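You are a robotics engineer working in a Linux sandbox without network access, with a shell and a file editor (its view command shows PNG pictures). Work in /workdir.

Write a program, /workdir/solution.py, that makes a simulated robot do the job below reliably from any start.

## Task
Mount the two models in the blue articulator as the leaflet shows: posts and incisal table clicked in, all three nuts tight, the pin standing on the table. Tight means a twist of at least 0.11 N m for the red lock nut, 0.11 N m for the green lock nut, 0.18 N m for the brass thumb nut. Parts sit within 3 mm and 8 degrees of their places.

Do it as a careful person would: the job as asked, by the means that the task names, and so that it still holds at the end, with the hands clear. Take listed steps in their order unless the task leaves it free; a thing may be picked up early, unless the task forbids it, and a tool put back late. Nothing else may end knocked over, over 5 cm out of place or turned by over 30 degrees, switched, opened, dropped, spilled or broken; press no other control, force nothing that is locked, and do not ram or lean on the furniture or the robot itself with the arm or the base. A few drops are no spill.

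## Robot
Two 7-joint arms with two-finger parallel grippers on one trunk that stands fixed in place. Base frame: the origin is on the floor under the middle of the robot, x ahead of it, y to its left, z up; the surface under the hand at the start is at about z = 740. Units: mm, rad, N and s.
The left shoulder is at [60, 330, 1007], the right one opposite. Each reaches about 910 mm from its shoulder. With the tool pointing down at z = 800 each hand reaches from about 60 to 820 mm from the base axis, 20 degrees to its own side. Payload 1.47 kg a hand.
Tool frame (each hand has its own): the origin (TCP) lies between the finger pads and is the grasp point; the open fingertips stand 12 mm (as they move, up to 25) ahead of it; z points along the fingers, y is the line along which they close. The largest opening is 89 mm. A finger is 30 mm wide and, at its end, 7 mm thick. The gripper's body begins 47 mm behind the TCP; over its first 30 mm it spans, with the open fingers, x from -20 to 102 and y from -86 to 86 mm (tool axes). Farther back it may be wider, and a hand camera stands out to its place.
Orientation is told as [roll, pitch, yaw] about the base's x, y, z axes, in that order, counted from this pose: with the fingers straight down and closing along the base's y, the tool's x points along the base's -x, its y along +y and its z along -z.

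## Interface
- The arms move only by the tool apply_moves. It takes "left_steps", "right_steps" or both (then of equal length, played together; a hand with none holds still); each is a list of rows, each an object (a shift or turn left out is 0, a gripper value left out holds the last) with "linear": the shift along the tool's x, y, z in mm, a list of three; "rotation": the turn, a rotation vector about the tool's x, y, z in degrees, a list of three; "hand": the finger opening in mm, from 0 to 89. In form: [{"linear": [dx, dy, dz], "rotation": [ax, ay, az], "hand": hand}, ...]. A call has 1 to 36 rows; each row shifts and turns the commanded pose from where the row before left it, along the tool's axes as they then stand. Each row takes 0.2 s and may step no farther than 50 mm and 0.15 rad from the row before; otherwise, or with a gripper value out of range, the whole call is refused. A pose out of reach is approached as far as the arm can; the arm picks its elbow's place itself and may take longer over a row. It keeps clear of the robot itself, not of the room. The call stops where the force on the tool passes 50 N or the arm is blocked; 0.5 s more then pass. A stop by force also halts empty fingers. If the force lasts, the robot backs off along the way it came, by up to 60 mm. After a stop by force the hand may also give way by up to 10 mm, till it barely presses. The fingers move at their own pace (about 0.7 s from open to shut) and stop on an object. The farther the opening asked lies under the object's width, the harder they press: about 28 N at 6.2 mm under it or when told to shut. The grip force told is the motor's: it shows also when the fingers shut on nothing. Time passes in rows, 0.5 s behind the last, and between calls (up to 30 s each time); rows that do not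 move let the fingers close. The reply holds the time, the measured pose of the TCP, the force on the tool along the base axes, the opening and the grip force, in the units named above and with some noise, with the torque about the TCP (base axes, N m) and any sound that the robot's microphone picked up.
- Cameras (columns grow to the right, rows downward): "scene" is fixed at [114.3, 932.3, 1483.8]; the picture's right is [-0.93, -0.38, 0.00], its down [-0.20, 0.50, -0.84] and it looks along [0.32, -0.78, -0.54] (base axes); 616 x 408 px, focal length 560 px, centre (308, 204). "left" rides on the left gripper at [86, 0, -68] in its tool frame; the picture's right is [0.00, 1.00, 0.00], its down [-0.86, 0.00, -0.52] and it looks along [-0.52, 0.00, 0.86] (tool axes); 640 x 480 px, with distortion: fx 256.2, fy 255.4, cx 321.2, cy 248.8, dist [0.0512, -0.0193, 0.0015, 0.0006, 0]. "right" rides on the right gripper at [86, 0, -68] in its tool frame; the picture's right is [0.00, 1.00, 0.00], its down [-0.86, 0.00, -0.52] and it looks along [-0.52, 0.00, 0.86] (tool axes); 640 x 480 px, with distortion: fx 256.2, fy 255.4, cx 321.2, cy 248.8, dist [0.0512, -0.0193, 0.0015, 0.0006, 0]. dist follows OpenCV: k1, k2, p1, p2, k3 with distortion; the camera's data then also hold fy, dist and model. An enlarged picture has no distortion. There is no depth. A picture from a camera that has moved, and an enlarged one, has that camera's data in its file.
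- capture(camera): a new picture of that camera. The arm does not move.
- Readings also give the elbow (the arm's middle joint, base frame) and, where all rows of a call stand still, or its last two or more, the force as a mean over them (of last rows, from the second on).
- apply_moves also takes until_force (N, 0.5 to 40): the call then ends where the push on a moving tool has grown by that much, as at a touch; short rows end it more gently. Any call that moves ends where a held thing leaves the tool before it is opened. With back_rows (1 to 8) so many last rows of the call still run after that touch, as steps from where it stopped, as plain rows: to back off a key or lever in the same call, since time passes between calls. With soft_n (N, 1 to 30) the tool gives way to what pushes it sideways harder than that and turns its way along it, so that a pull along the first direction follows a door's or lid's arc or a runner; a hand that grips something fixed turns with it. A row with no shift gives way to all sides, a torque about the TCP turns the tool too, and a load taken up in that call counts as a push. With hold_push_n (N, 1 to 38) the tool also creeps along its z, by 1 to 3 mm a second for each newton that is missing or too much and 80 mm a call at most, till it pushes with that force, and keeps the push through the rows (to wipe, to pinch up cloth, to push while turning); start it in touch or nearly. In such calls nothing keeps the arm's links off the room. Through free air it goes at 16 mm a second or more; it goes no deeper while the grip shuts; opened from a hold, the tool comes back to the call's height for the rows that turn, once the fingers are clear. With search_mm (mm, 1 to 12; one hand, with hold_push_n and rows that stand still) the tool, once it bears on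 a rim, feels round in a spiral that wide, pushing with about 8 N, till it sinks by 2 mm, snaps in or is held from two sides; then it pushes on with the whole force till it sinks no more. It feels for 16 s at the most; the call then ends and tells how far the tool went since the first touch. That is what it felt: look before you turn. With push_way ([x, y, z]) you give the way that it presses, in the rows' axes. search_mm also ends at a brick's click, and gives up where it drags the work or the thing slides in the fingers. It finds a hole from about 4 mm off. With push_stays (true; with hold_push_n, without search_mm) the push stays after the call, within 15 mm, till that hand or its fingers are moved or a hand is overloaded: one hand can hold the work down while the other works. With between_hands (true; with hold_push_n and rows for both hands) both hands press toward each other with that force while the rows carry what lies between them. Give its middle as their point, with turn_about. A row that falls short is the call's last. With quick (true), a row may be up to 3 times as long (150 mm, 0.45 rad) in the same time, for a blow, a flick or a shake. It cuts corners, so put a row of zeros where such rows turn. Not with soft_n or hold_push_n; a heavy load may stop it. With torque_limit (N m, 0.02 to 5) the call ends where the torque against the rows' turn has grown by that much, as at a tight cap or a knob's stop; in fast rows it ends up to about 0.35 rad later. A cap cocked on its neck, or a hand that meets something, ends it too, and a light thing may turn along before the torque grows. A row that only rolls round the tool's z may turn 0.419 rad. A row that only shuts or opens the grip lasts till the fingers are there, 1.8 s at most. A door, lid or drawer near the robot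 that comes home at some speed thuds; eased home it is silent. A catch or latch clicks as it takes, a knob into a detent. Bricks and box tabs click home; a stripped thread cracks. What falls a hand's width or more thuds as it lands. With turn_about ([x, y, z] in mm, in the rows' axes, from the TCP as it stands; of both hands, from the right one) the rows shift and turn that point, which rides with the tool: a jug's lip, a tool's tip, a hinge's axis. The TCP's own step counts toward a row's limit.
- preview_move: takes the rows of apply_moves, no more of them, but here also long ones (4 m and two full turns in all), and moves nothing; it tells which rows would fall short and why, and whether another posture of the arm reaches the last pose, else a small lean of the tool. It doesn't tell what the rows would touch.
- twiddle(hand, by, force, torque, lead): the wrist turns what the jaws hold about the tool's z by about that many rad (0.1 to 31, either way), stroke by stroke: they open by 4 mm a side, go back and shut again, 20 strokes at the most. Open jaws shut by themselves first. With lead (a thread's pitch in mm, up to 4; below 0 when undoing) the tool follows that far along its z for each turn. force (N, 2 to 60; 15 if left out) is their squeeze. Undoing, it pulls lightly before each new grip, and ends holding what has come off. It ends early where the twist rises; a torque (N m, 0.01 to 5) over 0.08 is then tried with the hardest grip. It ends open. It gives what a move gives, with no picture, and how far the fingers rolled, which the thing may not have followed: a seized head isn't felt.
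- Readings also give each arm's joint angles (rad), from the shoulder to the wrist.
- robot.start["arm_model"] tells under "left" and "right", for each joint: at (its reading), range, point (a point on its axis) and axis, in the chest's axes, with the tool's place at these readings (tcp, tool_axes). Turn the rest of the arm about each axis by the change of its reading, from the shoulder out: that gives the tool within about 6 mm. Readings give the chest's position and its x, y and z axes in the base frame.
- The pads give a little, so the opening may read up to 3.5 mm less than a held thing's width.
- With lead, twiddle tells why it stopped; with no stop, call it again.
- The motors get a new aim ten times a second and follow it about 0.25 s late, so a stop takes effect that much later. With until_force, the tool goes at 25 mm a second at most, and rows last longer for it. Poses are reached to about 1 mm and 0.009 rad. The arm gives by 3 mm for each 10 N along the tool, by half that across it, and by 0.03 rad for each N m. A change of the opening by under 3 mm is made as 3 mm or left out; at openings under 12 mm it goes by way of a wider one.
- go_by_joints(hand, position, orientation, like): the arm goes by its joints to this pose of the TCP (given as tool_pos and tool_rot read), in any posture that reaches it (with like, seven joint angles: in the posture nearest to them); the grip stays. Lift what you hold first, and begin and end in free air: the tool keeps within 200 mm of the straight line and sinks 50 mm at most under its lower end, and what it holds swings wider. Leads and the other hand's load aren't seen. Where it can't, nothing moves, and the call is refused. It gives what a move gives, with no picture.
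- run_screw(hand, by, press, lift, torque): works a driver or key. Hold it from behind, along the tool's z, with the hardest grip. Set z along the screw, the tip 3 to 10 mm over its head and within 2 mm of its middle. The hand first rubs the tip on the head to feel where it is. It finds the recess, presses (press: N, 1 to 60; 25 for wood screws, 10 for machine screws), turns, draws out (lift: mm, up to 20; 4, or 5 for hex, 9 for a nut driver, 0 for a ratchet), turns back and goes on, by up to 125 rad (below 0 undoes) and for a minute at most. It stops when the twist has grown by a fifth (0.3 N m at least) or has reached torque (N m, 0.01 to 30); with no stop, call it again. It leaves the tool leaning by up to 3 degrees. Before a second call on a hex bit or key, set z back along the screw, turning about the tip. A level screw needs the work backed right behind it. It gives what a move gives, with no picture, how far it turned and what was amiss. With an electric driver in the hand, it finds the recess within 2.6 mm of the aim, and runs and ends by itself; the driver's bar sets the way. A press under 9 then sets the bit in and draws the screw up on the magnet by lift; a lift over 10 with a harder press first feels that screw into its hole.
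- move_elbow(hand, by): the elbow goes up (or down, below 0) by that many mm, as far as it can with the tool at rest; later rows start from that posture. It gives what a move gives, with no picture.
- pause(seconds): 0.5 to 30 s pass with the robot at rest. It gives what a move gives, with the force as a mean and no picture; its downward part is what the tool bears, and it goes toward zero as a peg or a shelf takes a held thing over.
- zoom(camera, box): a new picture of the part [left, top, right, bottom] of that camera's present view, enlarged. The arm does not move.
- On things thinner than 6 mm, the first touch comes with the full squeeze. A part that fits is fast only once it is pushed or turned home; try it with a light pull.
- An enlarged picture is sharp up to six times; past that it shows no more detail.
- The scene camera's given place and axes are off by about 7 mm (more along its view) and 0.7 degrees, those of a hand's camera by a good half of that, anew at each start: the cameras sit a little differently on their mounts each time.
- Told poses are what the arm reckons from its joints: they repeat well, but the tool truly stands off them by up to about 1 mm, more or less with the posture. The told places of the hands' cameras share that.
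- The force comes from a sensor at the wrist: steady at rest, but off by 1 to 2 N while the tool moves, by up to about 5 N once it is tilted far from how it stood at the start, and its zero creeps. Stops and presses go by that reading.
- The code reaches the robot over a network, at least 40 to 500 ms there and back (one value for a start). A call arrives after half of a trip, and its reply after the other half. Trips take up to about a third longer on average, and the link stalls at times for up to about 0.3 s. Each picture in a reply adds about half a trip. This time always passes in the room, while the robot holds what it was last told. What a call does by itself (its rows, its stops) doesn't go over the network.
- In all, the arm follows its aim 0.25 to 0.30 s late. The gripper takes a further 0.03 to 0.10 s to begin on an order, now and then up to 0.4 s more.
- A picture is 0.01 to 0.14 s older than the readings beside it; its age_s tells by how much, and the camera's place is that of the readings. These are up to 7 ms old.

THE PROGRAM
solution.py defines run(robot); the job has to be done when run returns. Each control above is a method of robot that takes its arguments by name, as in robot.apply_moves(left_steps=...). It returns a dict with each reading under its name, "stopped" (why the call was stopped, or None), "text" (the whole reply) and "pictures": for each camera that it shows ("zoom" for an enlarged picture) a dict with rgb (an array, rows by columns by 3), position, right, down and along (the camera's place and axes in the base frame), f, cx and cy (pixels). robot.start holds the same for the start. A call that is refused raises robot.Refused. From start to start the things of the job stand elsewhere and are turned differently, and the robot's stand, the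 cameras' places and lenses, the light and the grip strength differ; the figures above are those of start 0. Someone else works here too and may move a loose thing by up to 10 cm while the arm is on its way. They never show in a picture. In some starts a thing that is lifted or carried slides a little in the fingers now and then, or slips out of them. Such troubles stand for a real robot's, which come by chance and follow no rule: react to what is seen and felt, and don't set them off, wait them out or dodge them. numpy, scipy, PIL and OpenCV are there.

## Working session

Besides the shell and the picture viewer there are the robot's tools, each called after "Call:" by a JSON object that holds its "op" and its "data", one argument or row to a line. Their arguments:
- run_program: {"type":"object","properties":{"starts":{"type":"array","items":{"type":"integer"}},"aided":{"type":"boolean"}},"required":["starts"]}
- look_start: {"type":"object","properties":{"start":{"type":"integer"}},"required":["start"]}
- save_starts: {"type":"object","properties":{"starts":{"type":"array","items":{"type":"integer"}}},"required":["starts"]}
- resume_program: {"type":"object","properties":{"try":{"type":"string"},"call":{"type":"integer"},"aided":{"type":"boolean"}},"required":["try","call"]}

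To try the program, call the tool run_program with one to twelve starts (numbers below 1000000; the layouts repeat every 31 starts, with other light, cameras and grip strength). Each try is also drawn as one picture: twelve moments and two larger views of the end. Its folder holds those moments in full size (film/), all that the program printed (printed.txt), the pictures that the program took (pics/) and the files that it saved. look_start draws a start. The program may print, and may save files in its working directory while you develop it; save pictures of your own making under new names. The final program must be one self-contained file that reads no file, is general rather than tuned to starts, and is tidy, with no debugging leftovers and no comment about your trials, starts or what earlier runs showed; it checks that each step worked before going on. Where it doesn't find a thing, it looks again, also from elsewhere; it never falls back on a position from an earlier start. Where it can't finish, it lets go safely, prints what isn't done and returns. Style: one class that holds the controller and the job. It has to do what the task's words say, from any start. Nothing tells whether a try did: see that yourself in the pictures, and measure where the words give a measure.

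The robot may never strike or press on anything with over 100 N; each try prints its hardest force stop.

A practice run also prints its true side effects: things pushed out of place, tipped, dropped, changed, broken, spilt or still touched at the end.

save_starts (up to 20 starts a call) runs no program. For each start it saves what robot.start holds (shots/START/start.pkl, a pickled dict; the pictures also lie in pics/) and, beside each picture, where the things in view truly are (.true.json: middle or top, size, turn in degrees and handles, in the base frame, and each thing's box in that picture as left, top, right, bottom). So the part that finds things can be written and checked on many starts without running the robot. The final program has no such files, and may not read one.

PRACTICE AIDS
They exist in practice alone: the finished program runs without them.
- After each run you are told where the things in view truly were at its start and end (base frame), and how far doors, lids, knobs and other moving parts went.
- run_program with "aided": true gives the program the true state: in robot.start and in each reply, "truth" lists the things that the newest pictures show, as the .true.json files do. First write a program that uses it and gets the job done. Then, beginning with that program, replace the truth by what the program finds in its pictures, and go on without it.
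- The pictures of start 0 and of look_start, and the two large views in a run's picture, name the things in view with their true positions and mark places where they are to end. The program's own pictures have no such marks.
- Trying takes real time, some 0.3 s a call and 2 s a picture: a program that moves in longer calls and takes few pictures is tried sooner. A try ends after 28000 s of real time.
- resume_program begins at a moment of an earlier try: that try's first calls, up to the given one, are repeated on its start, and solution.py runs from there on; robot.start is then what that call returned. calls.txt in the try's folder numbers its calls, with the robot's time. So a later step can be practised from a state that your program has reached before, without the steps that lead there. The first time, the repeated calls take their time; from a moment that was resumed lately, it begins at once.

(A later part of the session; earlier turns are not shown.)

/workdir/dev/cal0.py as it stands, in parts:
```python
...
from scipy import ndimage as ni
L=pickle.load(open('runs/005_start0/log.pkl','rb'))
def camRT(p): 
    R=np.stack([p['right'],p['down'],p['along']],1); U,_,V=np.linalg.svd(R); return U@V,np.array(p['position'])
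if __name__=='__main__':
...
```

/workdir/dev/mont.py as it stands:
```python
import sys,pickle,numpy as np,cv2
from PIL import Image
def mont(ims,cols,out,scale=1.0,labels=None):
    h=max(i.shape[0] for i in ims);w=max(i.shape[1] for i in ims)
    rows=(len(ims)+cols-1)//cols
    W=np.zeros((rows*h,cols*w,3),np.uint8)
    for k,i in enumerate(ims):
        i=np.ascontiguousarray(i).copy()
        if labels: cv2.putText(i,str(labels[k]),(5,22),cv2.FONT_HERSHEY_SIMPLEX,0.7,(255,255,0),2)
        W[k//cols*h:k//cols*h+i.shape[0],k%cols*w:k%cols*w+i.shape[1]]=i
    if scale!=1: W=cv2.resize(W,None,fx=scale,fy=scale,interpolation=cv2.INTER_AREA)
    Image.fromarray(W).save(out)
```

Call:
{"op": "run_program", "data": {
  "starts": [0],
  "aided": true
}}

```text
start 0: the program ran to its end; ended at 194 s after 127 calls; force stops 0; side effects: none; picture: runs/006_start0/film.png
truly, at the start (base frame, mm): articulator frame middle [556.0, -57.0, 750.0], turned -84.0 degrees; incisal pin middle [695.0, 70.0, 789.0], turned -105.0 degrees; black mounting plate middle [565.0, 76.0, 746.0], turned -110.0 degrees; white mounting plate middle [596.0, 182.0, 755.0], turned -55.0 degrees; yellow lower model middle [397.0, 199.0, 752.0], turned 79.0 degrees; purple bite record middle [401.0, -307.0, 744.0], turned 52.0 degrees; green upper model middle [722.0, -86.0, 754.0], turned -23.0 degrees; upper arm middle [618.0, -245.0, 748.0], turned 172.0 degrees; red post middle [710.0, 115.0, 793.0], turned -105.0 degrees; red lock nut middle [421.0, -68.0, 747.0], turned 64.0 degrees; green post middle [723.0, 165.0, 793.0], turned -105.0 degrees; green lock nut middle [467.0, 70.0, 747.0], turned 162.0 degrees; incisal table middle [506.0, -157.0, 747.0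], turned -2.0 degrees; brass thumb nut middle [361.0, -57.0, 747.0], turned 157.0 degrees; small steel ring middle [499.0, 345.0, 767.0], turned -90.0 degrees; premolar die middle [519.0, -384.0, 763.0], turned -90.0 degrees
truly, at the end (base frame, mm): articulator frame middle [556.0, -57.0, 750.0], turned -84.0 degrees; incisal pin middle [695.0, 70.0, 789.0], turned -105.0 degrees; black mounting plate middle [565.0, 76.0, 746.0], turned -110.0 degrees; white mounting plate middle [596.0, 182.0, 755.0], turned -55.0 degrees; yellow lower model middle [397.0, 199.0, 752.0], turned 79.0 degrees; purple bite record middle [401.0, -307.0, 744.0], turned 52.0 degrees; green upper model middle [722.0, -86.0, 754.0], turned -23.0 degrees; upper arm middle [618.0, -245.0, 748.0], turned 172.0 degrees; red post middle [710.0, 115.0, 793.0], turned -105.0 degrees; red lock nut middle [421.0, -68.0, 747.0], turned 64.0 degrees; green post middle [723.0, 165.0, 793.0], turned -105.0 degrees; green lock nut middle [467.0, 70.0, 747.0], turned 162.0 degrees; incisal table middle [506.0, -157.0, 747.0], turned -2.0 degrees; brass thumb nut middle [361.0, -57.0, 747.0], turned 157.0 degrees; large steel ring middle [499.0, 425.0, 767.0], turned -90.0 degrees; small steel ring middle [499.0, 345.0, 767.0], turned -90.0 degrees
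0, -0.3, 0] 29.7 [ 6.004e+02 -3.000e-01  8.997e+02] [0.0, 0.0, 0.0] [-0.1, 0.3, 0.2]
[0, 0, 0.3] 31.1 [ 6.004e+02 -3.000e-01  8.997e+02] [0.0, 0.0, 0.0] [-0.1, 0.4, 0.2]
[0, 0, 0.3] 32.5 [ 6.004e+02 -3.000e-01  8.997e+02] [0.0, 0.0, 0.0] [-0.1, 0.4, 0.0]
[0, 0, 0.3] 33.9 [ 6.004e+02 -1.000e-01  8.984e+02] [0.0, 0.0, 0.0] [-0.3, 0.5, 0.1]
[0, 0, -0.3] 35.3 [ 6.005e+02 -1.000e-01  8.985e+02] [0.0, 0.0, 0.0] [-0.3, 0.5, -0.2]
[0, 0, -0.3] 36.7 [ 6.004e+02 -1.000e-01  8.997e+02] [0.0, 0.0, 0.0] [-0.1, 0.5, -0.1]
[0, 0, -0.3] 38.1 [ 6.004e+02 -1.000e-01  8.996e+02] [0.0, 0.0, 0.0] [-0.1, 0.5, -0.2]
[5, 0, 0] 39.5 [5.954e+02 4.000e-01 8.994e+02] [0.0, 0.0, 0.0] [0.0, 0.4, -0.1]
[-5, 0, 0] 40.9 [ 6.000e+02 -2.000e-01  8.995e+02] [0.0, 0.0, 0.0] [-0.1, 0.2, 0.0]
[0, 5, 0] 42.3 [600.2   4.7 899.6] [0.0, 0.0, 0.0] [-0.1, 0.2, 0.2]
[0, -5, 0] 43.8 [600.3   0.  900.1] [0.0, 0.0, 0.0] [-0.1, 0.2, -0.4]
[0, 0, 5] 45.2 [ 6.004e+02 -2.000e-01  8.944e+02] [0.0, 0.0, 0.0] [-0.2, 0.6, 0.1]
[0, 0, -5] 46.6 [6.001e+02 1.000e-01 8.996e+02] [0.0, 0.0, 0.0] [-0.2, 0.2, 0.0]
articulator frame 0 [581. -57. 880.] [581.1 -56.8 880.4]
articulator frame 0 [463. -57. 876.] [462.9 -57.4 875.3]
articulator frame 60 [539. -86. 870.] [538.9 -86.7 869.8]
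articulator frame 120 [553. -52. 860.] [553.1 -51.6 860.2]
articulator frame 180 [600. -57. 890.] [599.6 -57.5 890.5]
articulator frame 240 [581. -14. 905.] [581.  -14.2 904.3]
red post 180 [641. 115. 890.] [641.  115.3 890. ]
red post 90 [710.  26. 925.] [696.   42.7 917.6]
red post 30 [641.  75. 915.] [641.2  75.4 914.5]
red post -20 [645. 139. 915.] [645.  137.8 915.3]
89 88.7 0.1
60 60.1 0.0
30 30.1 0.0
14 13.9 0.1
0 0.0 22.2
articulator frame 0 [581. -57. 880.] [582.5 -59.8 879.9]
articulator frame 0 [463. -57. 876.] [462.6 -55.1 875.9]
articulator frame -60 [539. -28. 870.] [538.5 -27.7 869.5]
articulator frame -120 [553. -62. 860.] [553.1 -62.1 860.3]
articulator frame -180 [600. -57. 890.] [600.  -56.1 889.8]
articulator frame -240 [ 581. -100.  905.] [580.6 -99.8 904.8]
green upper model -180 [637. -86. 860.] [636.8 -85.7 859.9]
green upper model -90 [722. -22. 860.] [701.6 -36.6 860.4]
green upper model -40 [673. -45. 850.] [674.  -44.8 850.2]
green upper model 30 [ 667. -118.  850.] [ 666.2 -118.5  850.3]
upper arm 0 [ 631. -245.  866.] [ 631.2 -245.1  865.3]
upper arm -60 [ 586. -190.  856.] [ 586.  -190.1  855.8]
upper arm -120 [ 650. -190.  856.] [ 649.6 -189.6  856.1]
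89 88.7 0.0
60 60.1 0.0
30 30.1 0.0
14 13.9 0.1
0 0.0 22.7
```

```bash
cd /workdir; head -32 runs/006_start0/printed.txt; python3 -c "
import sys;sys.path.insert(0,'dev')
from mont import *
L=pickle.load(open('runs/006_start0/log.pkl','rb'))
print([(i,l['name'][:9],l['hand'][0]) for i,l in enumerate(L)])
I=[6,7,8,9,10,12,14,21,22,23,24,26]
mont([L[i]['pic']['rgb'] for i in I],4,'/tmp/m0.png',0.78,I)
"
```

```text
arrive 6.2 [6.000e+02 9.000e-01 9.006e+02] [0.0, 0.0, 0.0] [-0.1, 0.1, -0.3]
pause 7.4 [6.000e+02 9.000e-01 9.005e+02] [0.0, 0.0, 0.0] [-0.1, 0.1, -0.3]
pause 8.7 [6.000e+02 9.000e-01 9.005e+02] [0.0, 0.0, 0.0] [-0.1, 0.0, -0.3]
pause 9.9 [6.000e+02 9.000e-01 9.005e+02] [0.0, 0.0, 0.0] [-0.1, 0.1, -0.3]
zero row 11.7 [ 6.003e+02 -3.000e-01  8.996e+02] [0.0, 0.002, 0.0] [0.0, 0.2, -0.2]
zero row 12.8 [ 6.004e+02 -1.000e-01  8.999e+02] [0.0, 0.0, 0.0] [-0.1, 0.2, -0.3]
[0.3, 0, 0] 14.2 [ 6.004e+02 -1.000e-01  8.998e+02] [0.0, 0.0, 0.0] [-0.2, 0.2, -0.2]
[0.3, 0, 0] 15.6 [5.991e+02 4.000e-01 8.998e+02] [0.0, 0.0, 0.0] [-0.2, 0.1, -0.3]
[0.3, 0, 0] 17.0 [5.991e+02 4.000e-01 8.997e+02] [0.0, 0.0, 0.0] [-0.2, 0.2, -0.3]
[-0.3, 0, 0] 18.4 [5.991e+02 4.000e-01 8.997e+02] [0.0, 0.0, 0.0] [-0.1, 0.1, -0.3]
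[-0.3, 0, 0] 19.8 [5.991e+02 4.000e-01 8.997e+02] [0.0, 0.0, 0.0] [-0.3, 0.1, -0.4]
[-0.3, 0, 0] 21.2 [ 6.005e+02 -3.000e-01  8.996e+02] [0.0, 0.0, 0.0] [0.0, 0.1, -0.2]
[0, 0.3, 0] 22.6 [6.000e+02 8.000e-01 8.998e+02] [0.0, 0.0, 0.0] [-0.1, 0.4, 0.0]
[0, 0.3, 0] 24.0 [6.000e+02 8.000e-01 8.997e+02] [0.0, 0.0, 0.0] [-0.1, 0.2, 0.1]
[0, 0.3, 0] 25.4 [6.001e+02 8.000e-01 8.998e+02] [0.0, 0.0, 0.0] [-0.2, 0.3, 0.0]
[0, -0.3, 0] 26.8 [6.001e+02 8.000e-01 8.997e+02] [0.0, 0.0, 0.0] [-0.2, 0.3, -0.1]
[0, -0.3, 0] 28.3 [6.001e+02 8.000e-01 8.997e+02] [0.0, 0.0, 0.0] [-0.2, 0.4, -0.1]
[0, -0.3, 0] 29.7 [ 6.004e+02 -3.000e-01  8.997e+02] [0.0, 0.0, 0.0] [-0.1, 0.3, 0.2]
[0, 0, 0.3] 31.1 [ 6.004e+02 -3.000e-01  8.997e+02] [0.0, 0.0, 0.0] [-0.1, 0.4, 0.2]
[0, 0, 0.3] 32.5 [ 6.004e+02 -3.000e-01  8.997e+02] [0.0, 0.0, 0.0] [-0.1, 0.4, 0.0]
[0, 0, 0.3] 33.9 [ 6.004e+02 -1.000e-01  8.984e+02] [0.0, 0.0, 0.0] [-0.3, 0.5, 0.1]
[0, 0, -0.3] 35.3 [ 6.005e+02 -1.000e-01  8.985e+02] [0.0, 0.0, 0.0] [-0.3, 0.5, -0.2]
[0, 0, -0.3] 36.7 [ 6.004e+02 -1.000e-01  8.997e+02] [0.0, 0.0, 0.0] [-0.1, 0.5, -0.1]
[0, 0, -0.3] 38.1 [ 6.004e+02 -1.000e-01  8.996e+02] [0.0, 0.0, 0.0] [-0.1, 0.5, -0.2]
[5, 0, 0] 39.5 [5.954e+02 4.000e-01 8.994e+02] [0.0, 0.0, 0.0] [0.0, 0.4, -0.1]
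[-5, 0, 0] 40.9 [ 6.000e+02 -2.000e-01  8.995e+02] [0.0, 0.0, 0.0] [-0.1, 0.2, 0.0]
[0, 5, 0] 42.3 [600.2   4.7 899.6] [0.0, 0.0, 0.0] [-0.1, 0.2, 0.2]
[0, -5, 0] 43.8 [600.3   0.  900.1] [0.0, 0.0, 0.0] [-0.1, 0.2, -0.4]
[0, 0, 5] 45.2 [ 6.004e+02 -2.000e-01  8.944e+02] [0.0, 0.0, 0.0] [-0.2, 0.6, 0.1]
[0, 0, -5] 46.6 [6.001e+02 1.000e-01 8.996e+02] [0.0, 0.0, 0.0] [-0.2, 0.2, 0.0]
articulator frame 0 [581. -57. 880.] [581.1 -56.8 880.4]
articulator frame 0 [463. -57. 876.] [462.9 -57.4 875.3]
[(0, 'articulat', 'l'), (1, 'articulat', 'l'), (2, 'articulat', 'l'), (3, 'articulat', 'l'), (4, 'articulat', 'l'), (5, 'articulat', 'l'), (6, 'red post', 'l'), (7, 'red post', 'l'), (8, 'red post', 'l'), (9, 'red post', 'l'), (10, 'fingers', 'l'), (11, 'fingers', 'l'), (12, 'fingers', 'l'), (13, 'fingers', 'l'), (14, 'fingers', 'l'), (15, 'articulat', 'r'), (16, 'articulat', 'r'), (17, 'articulat', 'r'), (18, 'articulat', 'r'), (19, 'articulat', 'r'), (20, 'articulat', 'r'), (21, 'green upp', 'r'), (22, 'green upp', 'r'), (23, 'green upp', 'r'), (24, 'green upp', 'r'), (25, 'upper arm', 'r'), (26, 'upper arm', 'r'), (27, 'upper arm', 'r'), (28, 'fingers', 'r'), (29, 'fingers', 'r'), (30, 'fingers', 'r'), (31, 'fingers', 'r'), (32, 'fingers', 'r')]
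```

View /tmp/m0.png

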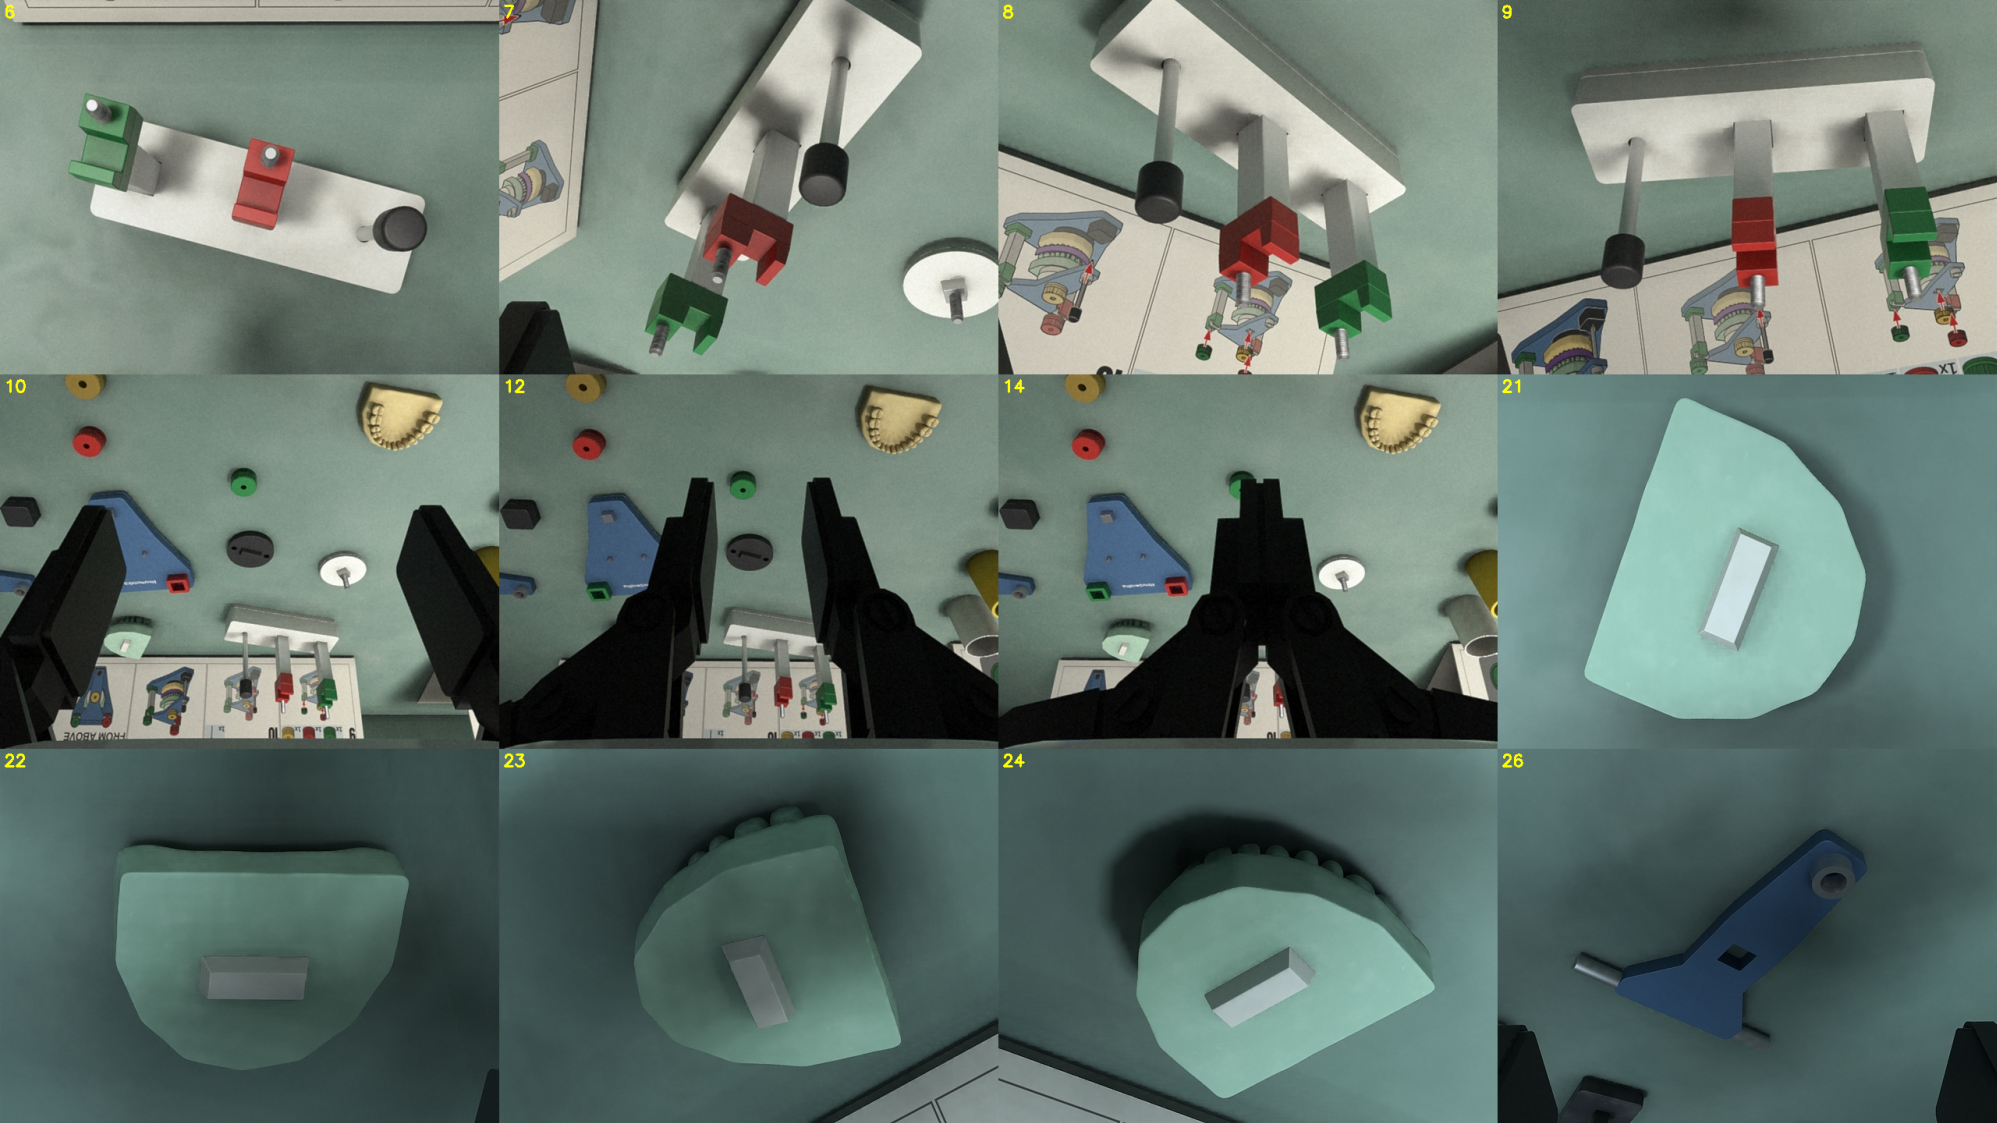

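```bash
cd /workdir
cat > dev/geo.py <<'EOF'
import numpy as np, cv2
from types import SimpleNamespace as NS
from scipy.spatial.transform import Rotation as Rot

def pose(p=(0,0,0),rv=(0,0,0)):
    T=np.eye(4); T[:3,:3]=Rot.from_rotvec(rv).as_matrix(); T[:3,3]=p; return T
def flat(x,y,z,yaw=0.): return pose((x,y,z),(0,0,yaw))
def inv(T): return np.linalg.inv(T)
def apply(T,P): return np.asarray(P,float)@T[:3,:3].T+T[:3,3]
def unit(v): return v/np.maximum(np.linalg.norm(v,axis=-1,keepdims=True),1e-9)

def circle(r,x=0.,y=0.,n=40):
    a=np.arange(n)*2*np.pi/n
    return np.c_[x+r*np.cos(a),y+r*np.sin(a)]
def rounded(pts,radius):
    pts=np.array(pts,float); out=[]
    for a,b,c,r in zip(np.roll(pts,1,0),pts,np.roll(pts,-1,0),np.broadcast_to(radius,len(pts))):
        if r<=0: out.append(b); continue
        u,v=unit(a-b),unit(c-b); half=np.arccos(u@v)/2
        mid=b+unit(u+v)*r/np.sin(half); s,e=b+u*r/np.tan(half)-mid,b+v*r/np.tan(half)-mid
        w=np.pi-2*half
        out+=[mid+(s*np.sin((1-t)*w)+e*np.sin(t*w))/np.sin(w) for t in np.linspace(0,1,5)]
    return np.array(out)
def box(w,d,x=0.,y=0.,r=0.):
    return rounded(np.array([[1,-1],[1,1],[-1,1],[-1,-1]])*[w/2,d/2]+[x,y],r)
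def mirrored(half,radius):
    half=np.array(half,float); radius=list(np.broadcast_to(radius,len(half)))
    return rounded(np.r_[half,half[::-1]*[-1,1]],radius+radius[::-1])
def solid(lo,z0,z1,hi=None,cut=False,show='tbs',T=None):
    return NS(lo=lo,hi=lo if hi is None else hi,z0=z0,z1=z1,cut=cut,show=show,T=np.eye(4) if T is None else T)

def solid_edges(s,counts=None,spacing=1.3):
    n=len(s.lo); lo=np.c_[s.lo,np.full(n,s.z0)]; hi=np.c_[s.hi,np.full(n,s.z1)]
    nxt=lambda a:np.roll(a,-1,0); up=np.tile([0,0,1.],(n,1))
    side=unit(np.cross(nxt(lo)-lo,hi-lo))*(-1 if s.cut else 1); prev=np.roll(side,1,0)
    groups=[]
    if 't' in s.show: groups.append((hi,nxt(hi),side,up,side+up,np.ones(n)))
    if 'b' in s.show: groups.append((lo,nxt(lo),side,side,side+up,np.ones(n)))
    if 'u' in s.show: groups.append((lo,nxt(lo),side,-up,side-up,np.ones(n)))
    if 's' in s.show: groups.append((lo,hi,side,prev,side+prev,(side*prev).sum(1)<0.6))
    if not groups: return None
    a,b,n1,n2,out,sharp=[np.concatenate(g) for g in zip(*groups)]
    length=np.linalg.norm(b-a,axis=1)
    if counts is None: counts=np.maximum(1,np.round(length/spacing)).astype(int)
    i=np.repeat(np.arange(len(a)),counts); t=np.concatenate([(np.arange(k)+.5)/k for k in counts])[:,None]
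    R=s.T[:3,:3].T
    return counts,(apply(s.T,a[i]*(1-t)+b[i]*t),unit(b-a)[i]@R,n1[i]@R,n2[i]@R,unit(out)[i]@R,sharp[i],np.minimum(length/counts,spacing)[i]/spacing)

VOX=0.5
def model(*solids,like=None):
    es=[solid_edges(s,None if like is None else like.counts[k]) for k,s in enumerate(solids)]
    m=NS(solids=solids,counts=[e and e[0] for e in es])
    m.P,m.tan,m.n1,m.n2,m.out,m.sharp,m.w=[np.concatenate(g) for g in zip(*[e[1] for e in es if e])]
    m.sid=np.concatenate([np.full(len(e[1][0]),k) for k,e in enumerate(es) if e])
    if like is not None: return m
    V=np.concatenate([apply(s.T,np.c_[q,np.full(len(q),z)]) for s in solids if not s.cut for q,z in ((s.lo,s.z0),(s.hi,s.z1))])
    m.V=V; m.lo,m.hi=V.min(0),V.max(0)
    shape=np.ceil((m.hi-m.lo)/VOX).astype(int); m.vox=np.zeros(shape,bool)
    for s in solids:
        both=np.r_[s.lo,s.hi]; o=both.min(0); size=np.ceil((both.max(0)-o)/.25).astype(int)+1
        for z in np.arange(s.z0+.15,s.z1,.35):
            f=(z-s.z0)/(s.z1-s.z0); mask=np.zeros(size[::-1],np.uint8)
            cv2.fillPoly(mask,[np.round((s.lo*(1-f)+s.hi*f-o)/.25).astype(np.int32)],1)
            if not s.cut: mask=cv2.erode(mask,np.ones((3,3),np.uint8),borderValue=0)
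            yx=np.argwhere(mask); I=((apply(s.T,np.c_[yx[:,::-1]*.25+o,np.full(len(yx),z)])-m.lo)//VOX).astype(int)
            I=I[((I>=0)&(I<shape)).all(1)]; m.vox[tuple(I.T)]=not s.cut
    return m

def blocked(m,P,eye):
    """P, eye in the model's frame."""
    D=unit(eye-P); D[np.abs(D)<1e-6]=1e-6
    ta,tb=(m.lo-P)/D,(m.hi-P)/D
    t0=np.maximum(np.minimum(ta,tb).max(1),0); t1=np.minimum(np.maximum(ta,tb).min(1),np.linalg.norm(eye-P,axis=1))
    hit=np.zeros(len(P),bool); k=np.flatnonzero(t1>t0)
    if len(k):
        t=t0[k,None]+(t1-t0)[k,None]*np.linspace(0,1,int((t1-t0)[k].max()/.9)+2)
        I=((P[k,None]+t[...,None]*D[k,None]-m.lo)/VOX).astype(int)
        I=np.clip(I,0,np.array(m.vox.shape)-1)
        hit[k]=m.vox[I[...,0],I[...,1],I[...,2]].any(1)
    return hit
def visible(m,T,eye,others=()):
    e=apply(inv(T),eye); D=unit(e-m.P); c1,c2=(D*m.n1).sum(1),(D*m.n2).sum(1)
    k=np.flatnonzero(np.where(m.sharp>0,np.maximum(c1,c2)>0.05,c1*c2<0)&(np.abs((D*m.tan).sum(1))<0.95))
    k=k[~blocked(m,m.P[k]+0.7*m.out[k],e)]
    for o,To in others:
        k=k[~blocked(o,apply(inv(To)@T,m.P[k]+0.7*m.out[k]),apply(inv(To),eye))]
    return k
def project(v,C,P):
    d=apply(inv(C),P); z=np.maximum(d[...,2],1.)
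    return np.stack([v.cx+v.f*d[...,0]/z,v.cy+v.f*d[...,1]/z],-1),z
def view(p):
    R=np.stack([p['right'],p['down'],p['along']],1); U,_,V=np.linalg.svd(R)
    C=np.eye(4); C[:3,:3]=U@V; C[:3,3]=p['position']
    return NS(told=C,f=p['f'],cx=p['cx'],cy=p['cy'],rgb=p['rgb'],img=cv2.GaussianBlur(p['rgb'].astype(np.float32),(0,0),1.0))

def find_edges(v,C,T,m,k,reach):
    uv,z=project(v,C,apply(T,m.P[k])); t=unit(project(v,C,apply(T,m.P[k]+.2*m.tan[k]))[0]-uv)
    H,W=v.img.shape[:2]; ok=(uv>4).all(1)&(uv<[W-5,H-5]).all(1)
    k,uv,z,t=k[ok],uv[ok],z[ok],t[ok]
    if len(k)==0: return None
    n=t[:,::-1]*[1,-1]; mm=z/v.f; L=int(np.ceil(reach/np.median(mm)))+3
    s=np.arange(-L,L+1.); prof=0
    for a in (-3,-1.5,0,1.5,3):
        q=(uv[:,None]+s[:,None]*n[:,None]+a*t[:,None]).astype(np.float32)
        prof=prof+cv2.remap(v.img,q[...,0],q[...,1],cv2.INTER_LINEAR,borderMode=cv2.BORDER_REPLICATE)/5
    g=np.linalg.norm(prof[:,2:]-prof[:,:-2],axis=2)/np.sqrt(np.linalg.norm(prof.mean(1),axis=1)+30)[:,None]
    a,b,c=g[:,:-2],g[:,1:-1],g[:,2:]
    peak=np.where((b>=a)&(b>c),b,0); j=np.argsort(-peak,1)[:,:3]; r=np.arange(len(k))[:,None]
    off=s[2:-2][j]+np.clip(.5*(a-c)[r,j]/np.minimum((a-2*b+c)[r,j],-1e-6),-.5,.5)
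    return NS(k=k,n=n,mm=mm,at=(uv*n).sum(1)[:,None]+off,g=peak[r,j])
def edge_errors(v,C,P,e): return ((project(v,C,P)[0]*e.n).sum(1)[:,None]-e.at)*e.mm[:,None]
def pick(err,e,sigma):
    strength=e.g**2/(e.g**2+0.5**2)*np.sqrt(e.g/np.maximum(e.g.max(1,keepdims=True),1e-6))
    like=strength/(1+(err/sigma)**2)**2
    j=like.argmax(1); return j,like[np.arange(len(j)),j]
def overlay(v,C,T,m,k=None,gain=None,im=None,col=(255,255,0)):
    if im is None: im=np.clip(v.rgb*(gain or 110/v.rgb.mean()),0,255).astype(np.uint8)
    if k is None: k=visible(m,T,C[:3,3])
    for u in project(v,C,apply(T,m.P[k]))[0]: cv2.circle(im,tuple(np.round(u*16).astype(int).tolist()),14,col,-1,cv2.LINE_AA,4)
    return im
EOF
cat > dev/joint.py <<'EOF'
import sys;sys.path.insert(0,'dev')
from geo import *
from mont import *
def joint(build,par,free,views,poses,mounts,fitmount=False,sched=((3,1.5),(2,.8),(1.2,.4),(.8,.25),(.7,.2)),dof=(0,1,5),others=lambda v:(),viewsig=0.25,verbose=True,prior=3.):
    """views: list of (view, hand, posekey). poses: dict key->T."""
    par=dict(par); keys=list(poses); hands=list(mounts); vo=[np.eye(4) for _ in views]; p0=dict(par)
    for reach,sig in sched:
        m=model(*build(NS(**par)))
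        E=[]
        for (v,h,key),o in zip(views,vo):
            C=o@v.told@mounts[h]; T=poses[key]
            E.append(find_edges(v,C,T,m,visible(m,T,C[:3,3],others(v)),reach))
        nf=len(free); nd=len(dof); N=nf+nd*len(keys)+6*len(hands)*fitmount+3*len(views)
        def unpack(x):
            q=dict(par); q.update({f:par[f]+x[i] for i,f in enumerate(free)}); i=nf; Ps={}
            for key in keys:
                d=np.zeros(6); d[list(dof)]=x[i:i+nd]; i+=nd; Ps[key]=poses[key]@pose(d[:3],d[3:]/50)
            M=dict(mounts)
            if fitmount:
                for h in hands: M[h]=mounts[h]@pose(x[i:i+3],x[i+3:i+6]/200); i+=6
            O=[pose(x[i+3*j:i+3*j+3])@o for j,o in enumerate(vo)]
            return q,Ps,M,O
        cache={}
        def errs(x):
            q,Ps,M,O=unpack(x); kk=tuple(x[:nf])
            if kk not in cache: cache[kk]=model(*build(NS(**q)),like=m).P
            return [edge_errors(v,o@v.told@M[h],apply(Ps[key],cache[kk][e.k]),e) for (v,h,key),e,o in zip(views,E,O)]
        def pri(x):
            q,Ps,M,O=unpack(x)
            return np.r_[np.concatenate([o[:3,3] for o in O])/viewsig,[(q[f]-p0[f])/prior for f in free],np.concatenate([np.r_[M[h][:3,3]/4,Rot.from_matrix(M[h][:3,:3]).as_rotvec()/.008] for h in hands]),x/20]*0.6
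        x=np.zeros(N); e0=errs(x); r0=pri(x)
        J=np.zeros((sum(len(e) for e in e0),N)); Jp=np.zeros((len(r0),N))
        for i in range(N):
            d=x.copy(); d[i]+=1e-3; J[:,i]=np.concatenate([(a-b)[:,0] for a,b in zip(errs(d),e0)])/1e-3; Jp[:,i]=(pri(d)-r0)/1e-3
        e0=np.concatenate(e0); G=NS(g=np.concatenate([e.g for e in E])); W=np.concatenate([m.w[e.k] for e in E])
        for it in range(12):
            er=e0+(J@x)[:,None]; j,w=pick(er,G,sig); w=w*W; r=e0[np.arange(len(j)),j]
            x=-np.linalg.solve(J.T@(J*w[:,None])+Jp.T@Jp,J.T@(w*r)+Jp.T@r0)
        par,poses,mounts,vo=unpack(x)
    if verbose:
        print('fit',(w.sum()/W.sum()).round(3),'rms',np.sqrt((w*(r+J@x)**2).sum()/w.sum()).round(3),{f:round(float(par[f]),2) for f in free})
        for k,T in poses.items(): print(' ',k,T[:3,3].round(2),np.degrees(Rot.from_matrix(T[:3,:3]).as_euler('xyz')).round(2))
        print('  view shifts',[o[:3,3].round(2).tolist() for o in vo])
    m=model(*build(NS(**par)))
    ims=[overlay(v,o@v.told@mounts[h],poses[key],m,visible(m,poses[key],(o@v.told@mounts[h])[:3,3],others(v))) for (v,h,key),o in zip(views,vo)]
    return par,poses,mounts,ims
L5=pickle.load(open('runs/005_start0/log.pkl','rb'));L6=pickle.load(open('runs/006_start0/log.pkl','rb'))
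def V(name,key='a',sets=(L5,L6)): return [(view(l['pic']),l['hand'],key) for L in sets for l in L if l['name']==name]
EOF
cat > dev/m_frame.py <<'EOF'
from joint import *
def build(p):
    S=[solid(mirrored([(p.x0,p.y0),(p.x1,p.y1),(61,p.y2),(61,p.y3)],[p.r,p.r,p.r,p.r]),p.zb,p.zt,show='ts')]
    for s in (-1,1):
        S+=[solid(box(p.so,p.so,s*p.sx,p.sy,p.sr),p.zt,p.zs),solid(box(p.si,p.si,s*p.sx,p.sy),4,p.zs,cut=True,show='t'),
            solid(circle(p.dr,s*p.dx,0,16),p.zt,p.dz0,show='sb'),solid(circle(p.dr,s*p.dx,0,16),p.dz0,p.dz,circle(p.dr2,s*p.dx,0,16),show='t')]
    S+=[solid(box(p.pw,p.pw,0,p.py),p.zt,p.pz,box(p.pw2,p.pw2,0,p.py))]
    return S
par=dict(x0=18,y0=-79,x1=35,y1=-22,y2=33,y3=66,r=6,zb=0,zt=12,zs=21,so=24,sx=47,sy=48,sr=3,si=15.2,dr=2.7,dr2=1.7,dx=19,dz0=15,dz=18,pw=12,pw2=10,py=-60,pz=18)
vs=V('articulator frame',sets=(L6,))
a=np.radians(-84); T=flat(556,-57,740,a)@flat(0,6,0)
mounts={'left':np.eye(4),'right':np.eye(4)}
_,P,M,ims=joint(build,par,[],vs,{'a':T},mounts,True,sched=((9,5),(6,3),(4,2),(3,1.5)))
par,P,M,ims=joint(build,par,[k for k in par if k not in('zb','zs')],vs,P,M,True,sched=((3,1.5),(3,1),(2,.8),(1.2,.4),(.8,.25),(.7,.2),(.7,.2)))
for h in M: print(h,M[h][:3,3].round(2),np.degrees(Rot.from_matrix(M[h][:3,:3]).as_rotvec()).round(2))
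pickle.dump(M,open('dev/mount0.pkl','wb'))
mont([ims[i] for i in (0,1,2,5,8,10)],3,'/tmp/m0.png')
EOF
time python3 dev/m_frame.py
```

```text
fit 0.632 rms 0.584 {}
  a [563.13 -57.46 740.  ] [  0.     0.   -83.62]
  view shifts [[0.54, 0.04, 0.25], [-0.25, 0.17, 0.38], [-0.4, 0.21, -0.43], [-0.09, 0.28, -0.33], [0.32, 0.72, -0.01], [0.23, 0.17, -0.19], [-0.03, -0.5, 0.16], [-0.02, -0.03, 0.23], [-0.04, -0.38, -0.56], [-0.0, 0.16, -0.03], [0.04, -0.39, -0.21], [-0.29, -0.44, 0.44]]
fit 0.645 rms 0.077 {'x0': 17.27, 'y0': -79.01, 'x1': 35.51, 'y1': -22.04, 'y2': 35.08, 'y3': 65.94, 'r': 5.98, 'zt': 12.1, 'so': 22.86, 'sx': 46.17, 'sy': 50.14, 'sr': 2.9, 'si': 14.74, 'dr': 2.76, 'dr2': 1.46, 'dx': 19.06, 'dz0': 15.0, 'dz': 17.25, 'pw': 11.94, 'pw2': 9.8, 'py': -62.27, 'pz': 18.1}
  a [562.6 -57.5 740. ] [  0.     0.   -83.58]
  view shifts [[0.17, 0.23, -0.01], [0.03, 0.32, -0.05], [-0.1, 0.43, 0.15], [0.43, 0.42, 0.26], [0.13, 0.51, -0.24], [0.39, 0.22, -0.3], [-0.52, -0.39, 0.16], [0.09, -0.18, 0.03], [-0.16, -0.43, -0.25], [-0.17, -0.25, -0.07], [0.07, -0.44, -0.09], [-0.37, -0.43, 0.26]]
left [-3.37 -1.07 -1.58] [ 0.03  0.08 -0.05]
right [ 1.52 -4.24 -7.01] [-0.   -0.36  0.48]
real	0m12.795s
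user	0m21.088s
sys	0m1.002s
```

View /tmp/m0.png

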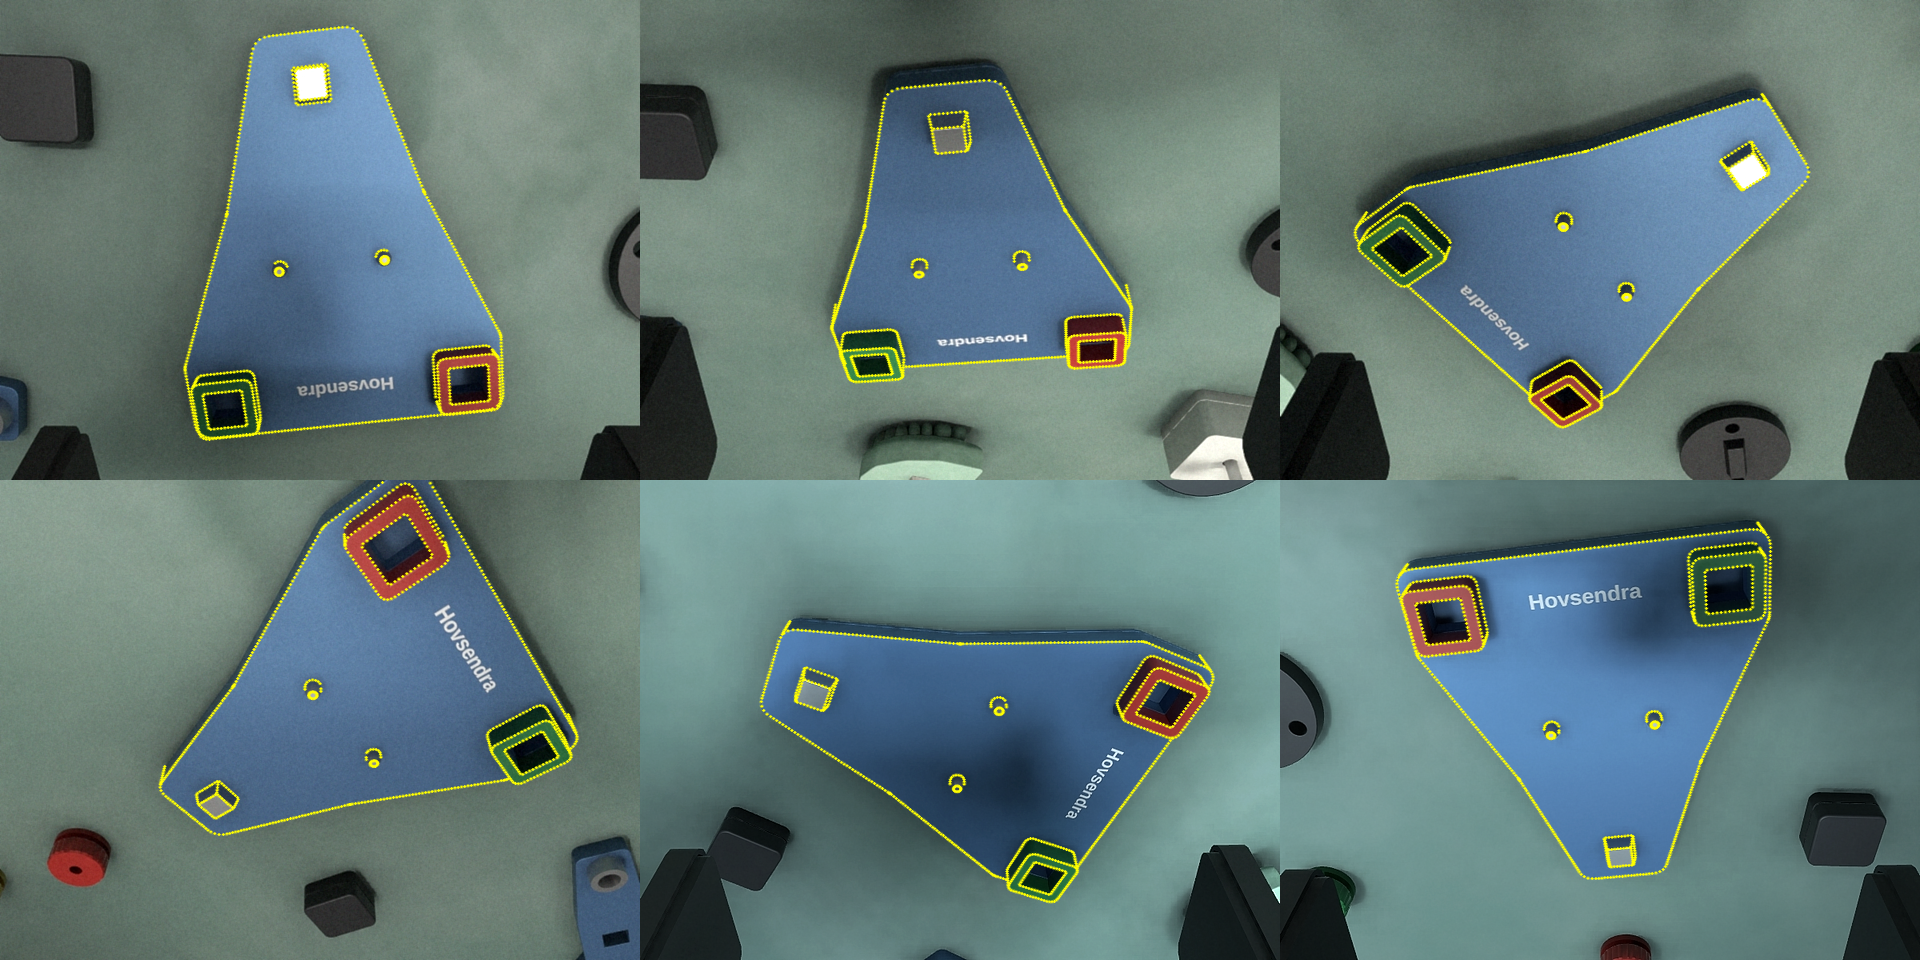

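```bash
cd /workdir; cat >> dev/m_frame.py <<'EOF'
par.update(sx=46,sy=50,py=-62,dx=19,zt=12)
import joint as J
def build2(p):
    S=build(p); S[0]=solid(mirrored([(p.x0,p.y0),(p.x1,p.y1),(p.x2,p.y2),(p.x2,p.y3)],[p.r,p.r,p.r,p.r]),p.zb,p.zt,show='ts'); return S
par['x2']=60.8
par,P,M,ims=joint(build2,par,[k for k in par if k not in('zb','zs','sx','sy','py','dx')],vs,P,M,True,sched=((.8,.25),(.7,.2),(.7,.2)))
for h in M: print(h,M[h][:3,3].round(2),np.degrees(Rot.from_matrix(M[h][:3,:3]).as_rotvec()).round(2))
pickle.dump(M,open('dev/mount0.pkl','wb'))
EOF
export OMP_NUM_THREADS=1; python3 dev/m_frame.py | tail -5
cat > dev/m_parts.py <<'EOF'
from joint import *
M=pickle.load(open('dev/mount0.pkl','rb')); IM=[]
def go(name,build,par,fixed,c,yaw,show,dof=(0,1,5),sched=((2.5,1.2),(2,.8),(1.2,.4),(.8,.25),(.7,.2))):
    print(name); vs=V(name); T=flat(c[0],c[1],740,np.radians(yaw))
    _,P,_,ims=joint(build,par,[],vs,{'a':T},M,sched=((4,2),(3,1.5)),dof=dof,verbose=False)
    par,P,_,ims=joint(build,par,[k for k in par if k not in fixed],vs,P,M,sched=sched,dof=dof)
    IM.extend(ims[i] for i in show)
go('black mounting plate',lambda p:[solid(circle(p.r),0,p.z-p.b,show='bs'),solid(circle(p.r),p.z-p.b,p.z,circle(p.r-p.b),show='t'),solid(circle(p.hr,p.hx,0,20),0,p.z,cut=True,show='t'),solid(circle(p.hr,-p.hx,0,20),0,p.z,cut=True,show='t'),solid(box(p.w,p.d),p.z,p.kz,box(p.w2,p.d2))],
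   dict(r=26,z=8,b=.3,hr=3.3,hx=19,w=24,d=10,w2=21.5,d2=7.5,kz=12),['b'],(565,76),-110,(0,1))
go('white mounting plate',lambda p:[solid(circle(p.r),0,p.z),solid(box(p.w,p.w),p.z,p.kz,box(p.w2,p.w2)),solid(circle(p.sr,n=20),p.kz,p.sz,show='bs'),solid(circle(p.sr,n=20),p.sz,p.top,circle(p.sr2,n=20),show='t')],
   dict(r=26,z=8,w=12,w2=10,kz=14,sr=3,sz=28,top=30,sr2=1.8),[],(596,182),-55,(0,1))
go('incisal table',lambda p:[solid(box(p.w,p.w,r=p.r),0,p.z-p.b,show='bs'),solid(box(p.w,p.w,r=p.r),p.z-p.b,p.z,box(p.w-2*p.b,p.w-2*p.b,r=p.r-p.b),show='t')],dict(w=28,r=4,z=15,b=.6),[],(506,-157),-2,(1,))
nut=lambda p:[solid(circle(p.r),0,p.z1,show='bs'),solid(circle(p.r2),p.z2,p.z,show='ts'),solid(circle(p.h,n=20),0,p.z,cut=True,show='t')]
go('red lock nut',nut,dict(r=12,r2=12.1,z1=3,z2=5,z=14,h=2.8),['z1','z2'],(421,-68),64,(1,),dof=(0,1))
go('green lock nut',nut,dict(r=12,r2=12.1,z1=3,z2=5,z=14,h=2.8),['z1','z2'],(467,70),64,(),dof=(0,1))
go('brass thumb nut',nut,dict(r=13.5,r2=13.5,z1=3,z2=5,z=14,h=3.3),['z1','z2'],(361,-57),64,(2,),dof=(0,1))
def arm(p):
    return [solid(mirrored([(p.x0,p.y0),(p.x1,p.y1),(p.x1,p.y2),(p.x3,p.y3),(p.x3,p.y4)],[p.r,0,0,p.r,p.r]),0,p.z,show='ts'),solid(box(p.h,p.h),0,p.z,cut=True,show='t'),
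      solid(circle(p.br,0,p.by,28),p.z,p.bz),solid(circle(p.bi,0,p.by,20),0,p.bz,cut=True,show='t')]+[solid(circle(p.ar,n=24),p.x3,p.ax,show='ts',T=pose((0,p.ay,p.az),(0,s*np.pi/2,0))) for s in(-1,1)]
go('upper arm',arm,dict(x0=11,y0=-71,x1=16.5,y1=-15,y2=18,x3=33,y3=43,y4=56,r=4,z=8,h=12.6,br=8,by=-62,bz=16,bi=5,ar=4,ax=55,ay=50,az=4),[],(618-8*np.sin(np.radians(172)),-245+8*np.cos(np.radians(172))),172,(4,5))
mont(IM,3,'/tmp/m0.png',0.85)
EOF
python3 dev/m_parts.py | grep -v shifts
```

```text
fit 0.644 rms 0.078 {'x0': 17.22, 'y0': -78.7, 'x1': 35.4, 'y1': -21.92, 'y2': 35.1, 'y3': 65.75, 'r': 5.86, 'zt': 12.12, 'so': 22.77, 'sr': 2.89, 'si': 14.69, 'dr': 2.75, 'dr2': 1.45, 'dz0': 15.0, 'dz': 17.25, 'pw': 11.88, 'pw2': 9.77, 'pz': 18.11, 'x2': 60.84}
  a [562.54 -57.5  740.  ] [  0.     0.   -83.58]
  view shifts [[0.1, 0.22, -0.01], [0.12, 0.32, 0.0], [-0.1, 0.45, 0.18], [0.43, 0.41, 0.31], [0.09, 0.51, -0.26], [0.41, 0.27, -0.39], [-0.59, -0.38, 0.16], [0.18, -0.19, 0.07], [-0.14, -0.47, -0.23], [-0.17, -0.24, -0.01], [0.04, -0.43, -0.08], [-0.35, -0.48, 0.17]]
left [-3.36 -1.03 -0.8 ] [ 0.04  0.08 -0.05]
right [ 1.51 -4.18 -6.22] [ 0.01 -0.36  0.48]
black mounting plate
fit 0.619 rms 0.08 {'r': 26.13, 'z': 7.91, 'hr': 3.38, 'hx': 19.02, 'w': 23.65, 'd': 9.78, 'w2': 20.76, 'd2': 6.7, 'kz': 12.14}
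  a [564.6   75.16 740.  ] [   0.      0.   -109.83]
white mounting plate
fit 0.739 rms 0.057 {'r': 25.95, 'z': 7.98, 'w': 12.04, 'w2': 10.0, 'kz': 14.52, 'sr': 2.96, 'sz': 28.0, 'top': 30.25, 'sr2': 2.0}
  a [596.42 181.04 740.  ] [  0.    0.  -55.2]
incisal table
fit 0.607 rms 0.087 {'w': 27.76, 'r': 3.78, 'z': 14.95, 'b': 0.22}
  a [ 505.76 -156.86  740.  ] [ 0.    0.   -2.35]
red lock nut
fit 0.742 rms 0.054 {'r': 12.39, 'r2': 11.76, 'z': 14.41, 'h': 2.86}
  a [420.5  -68.46 740.  ] [ 0.  0. 64.]
green lock nut
fit 0.758 rms 0.047 {'r': 12.45, 'r2': 11.77, 'z': 14.24, 'h': 2.86}
  a [466.67  68.97 740.  ] [ 0.  0. 64.]
brass thumb nut
fit 0.804 rms 0.042 {'r': 13.88, 'r2': 13.25, 'z': 14.35, 'h': 3.37}
  a [361.59 -57.49 740.  ] [ 0.  0. 64.]
upper arm
fit 0.633 rms 0.073 {'x0': 11.52, 'y0': -72.02, 'x1': 16.88, 'y1': -19.38, 'y2': 18.65, 'x3': 33.87, 'y3': 42.84, 'y4': 54.92, 'r': 4.13, 'z': 8.06, 'h': 13.01, 'br': 8.04, 'by': -61.98, 'bz': 16.26, 'bi': 4.91, 'ar': 4.22, 'ax': 55.41, 'ay': 49.39, 'az': 2.87}
  a [ 616.78 -253.9   740.  ] [  0.     0.   172.52]
```

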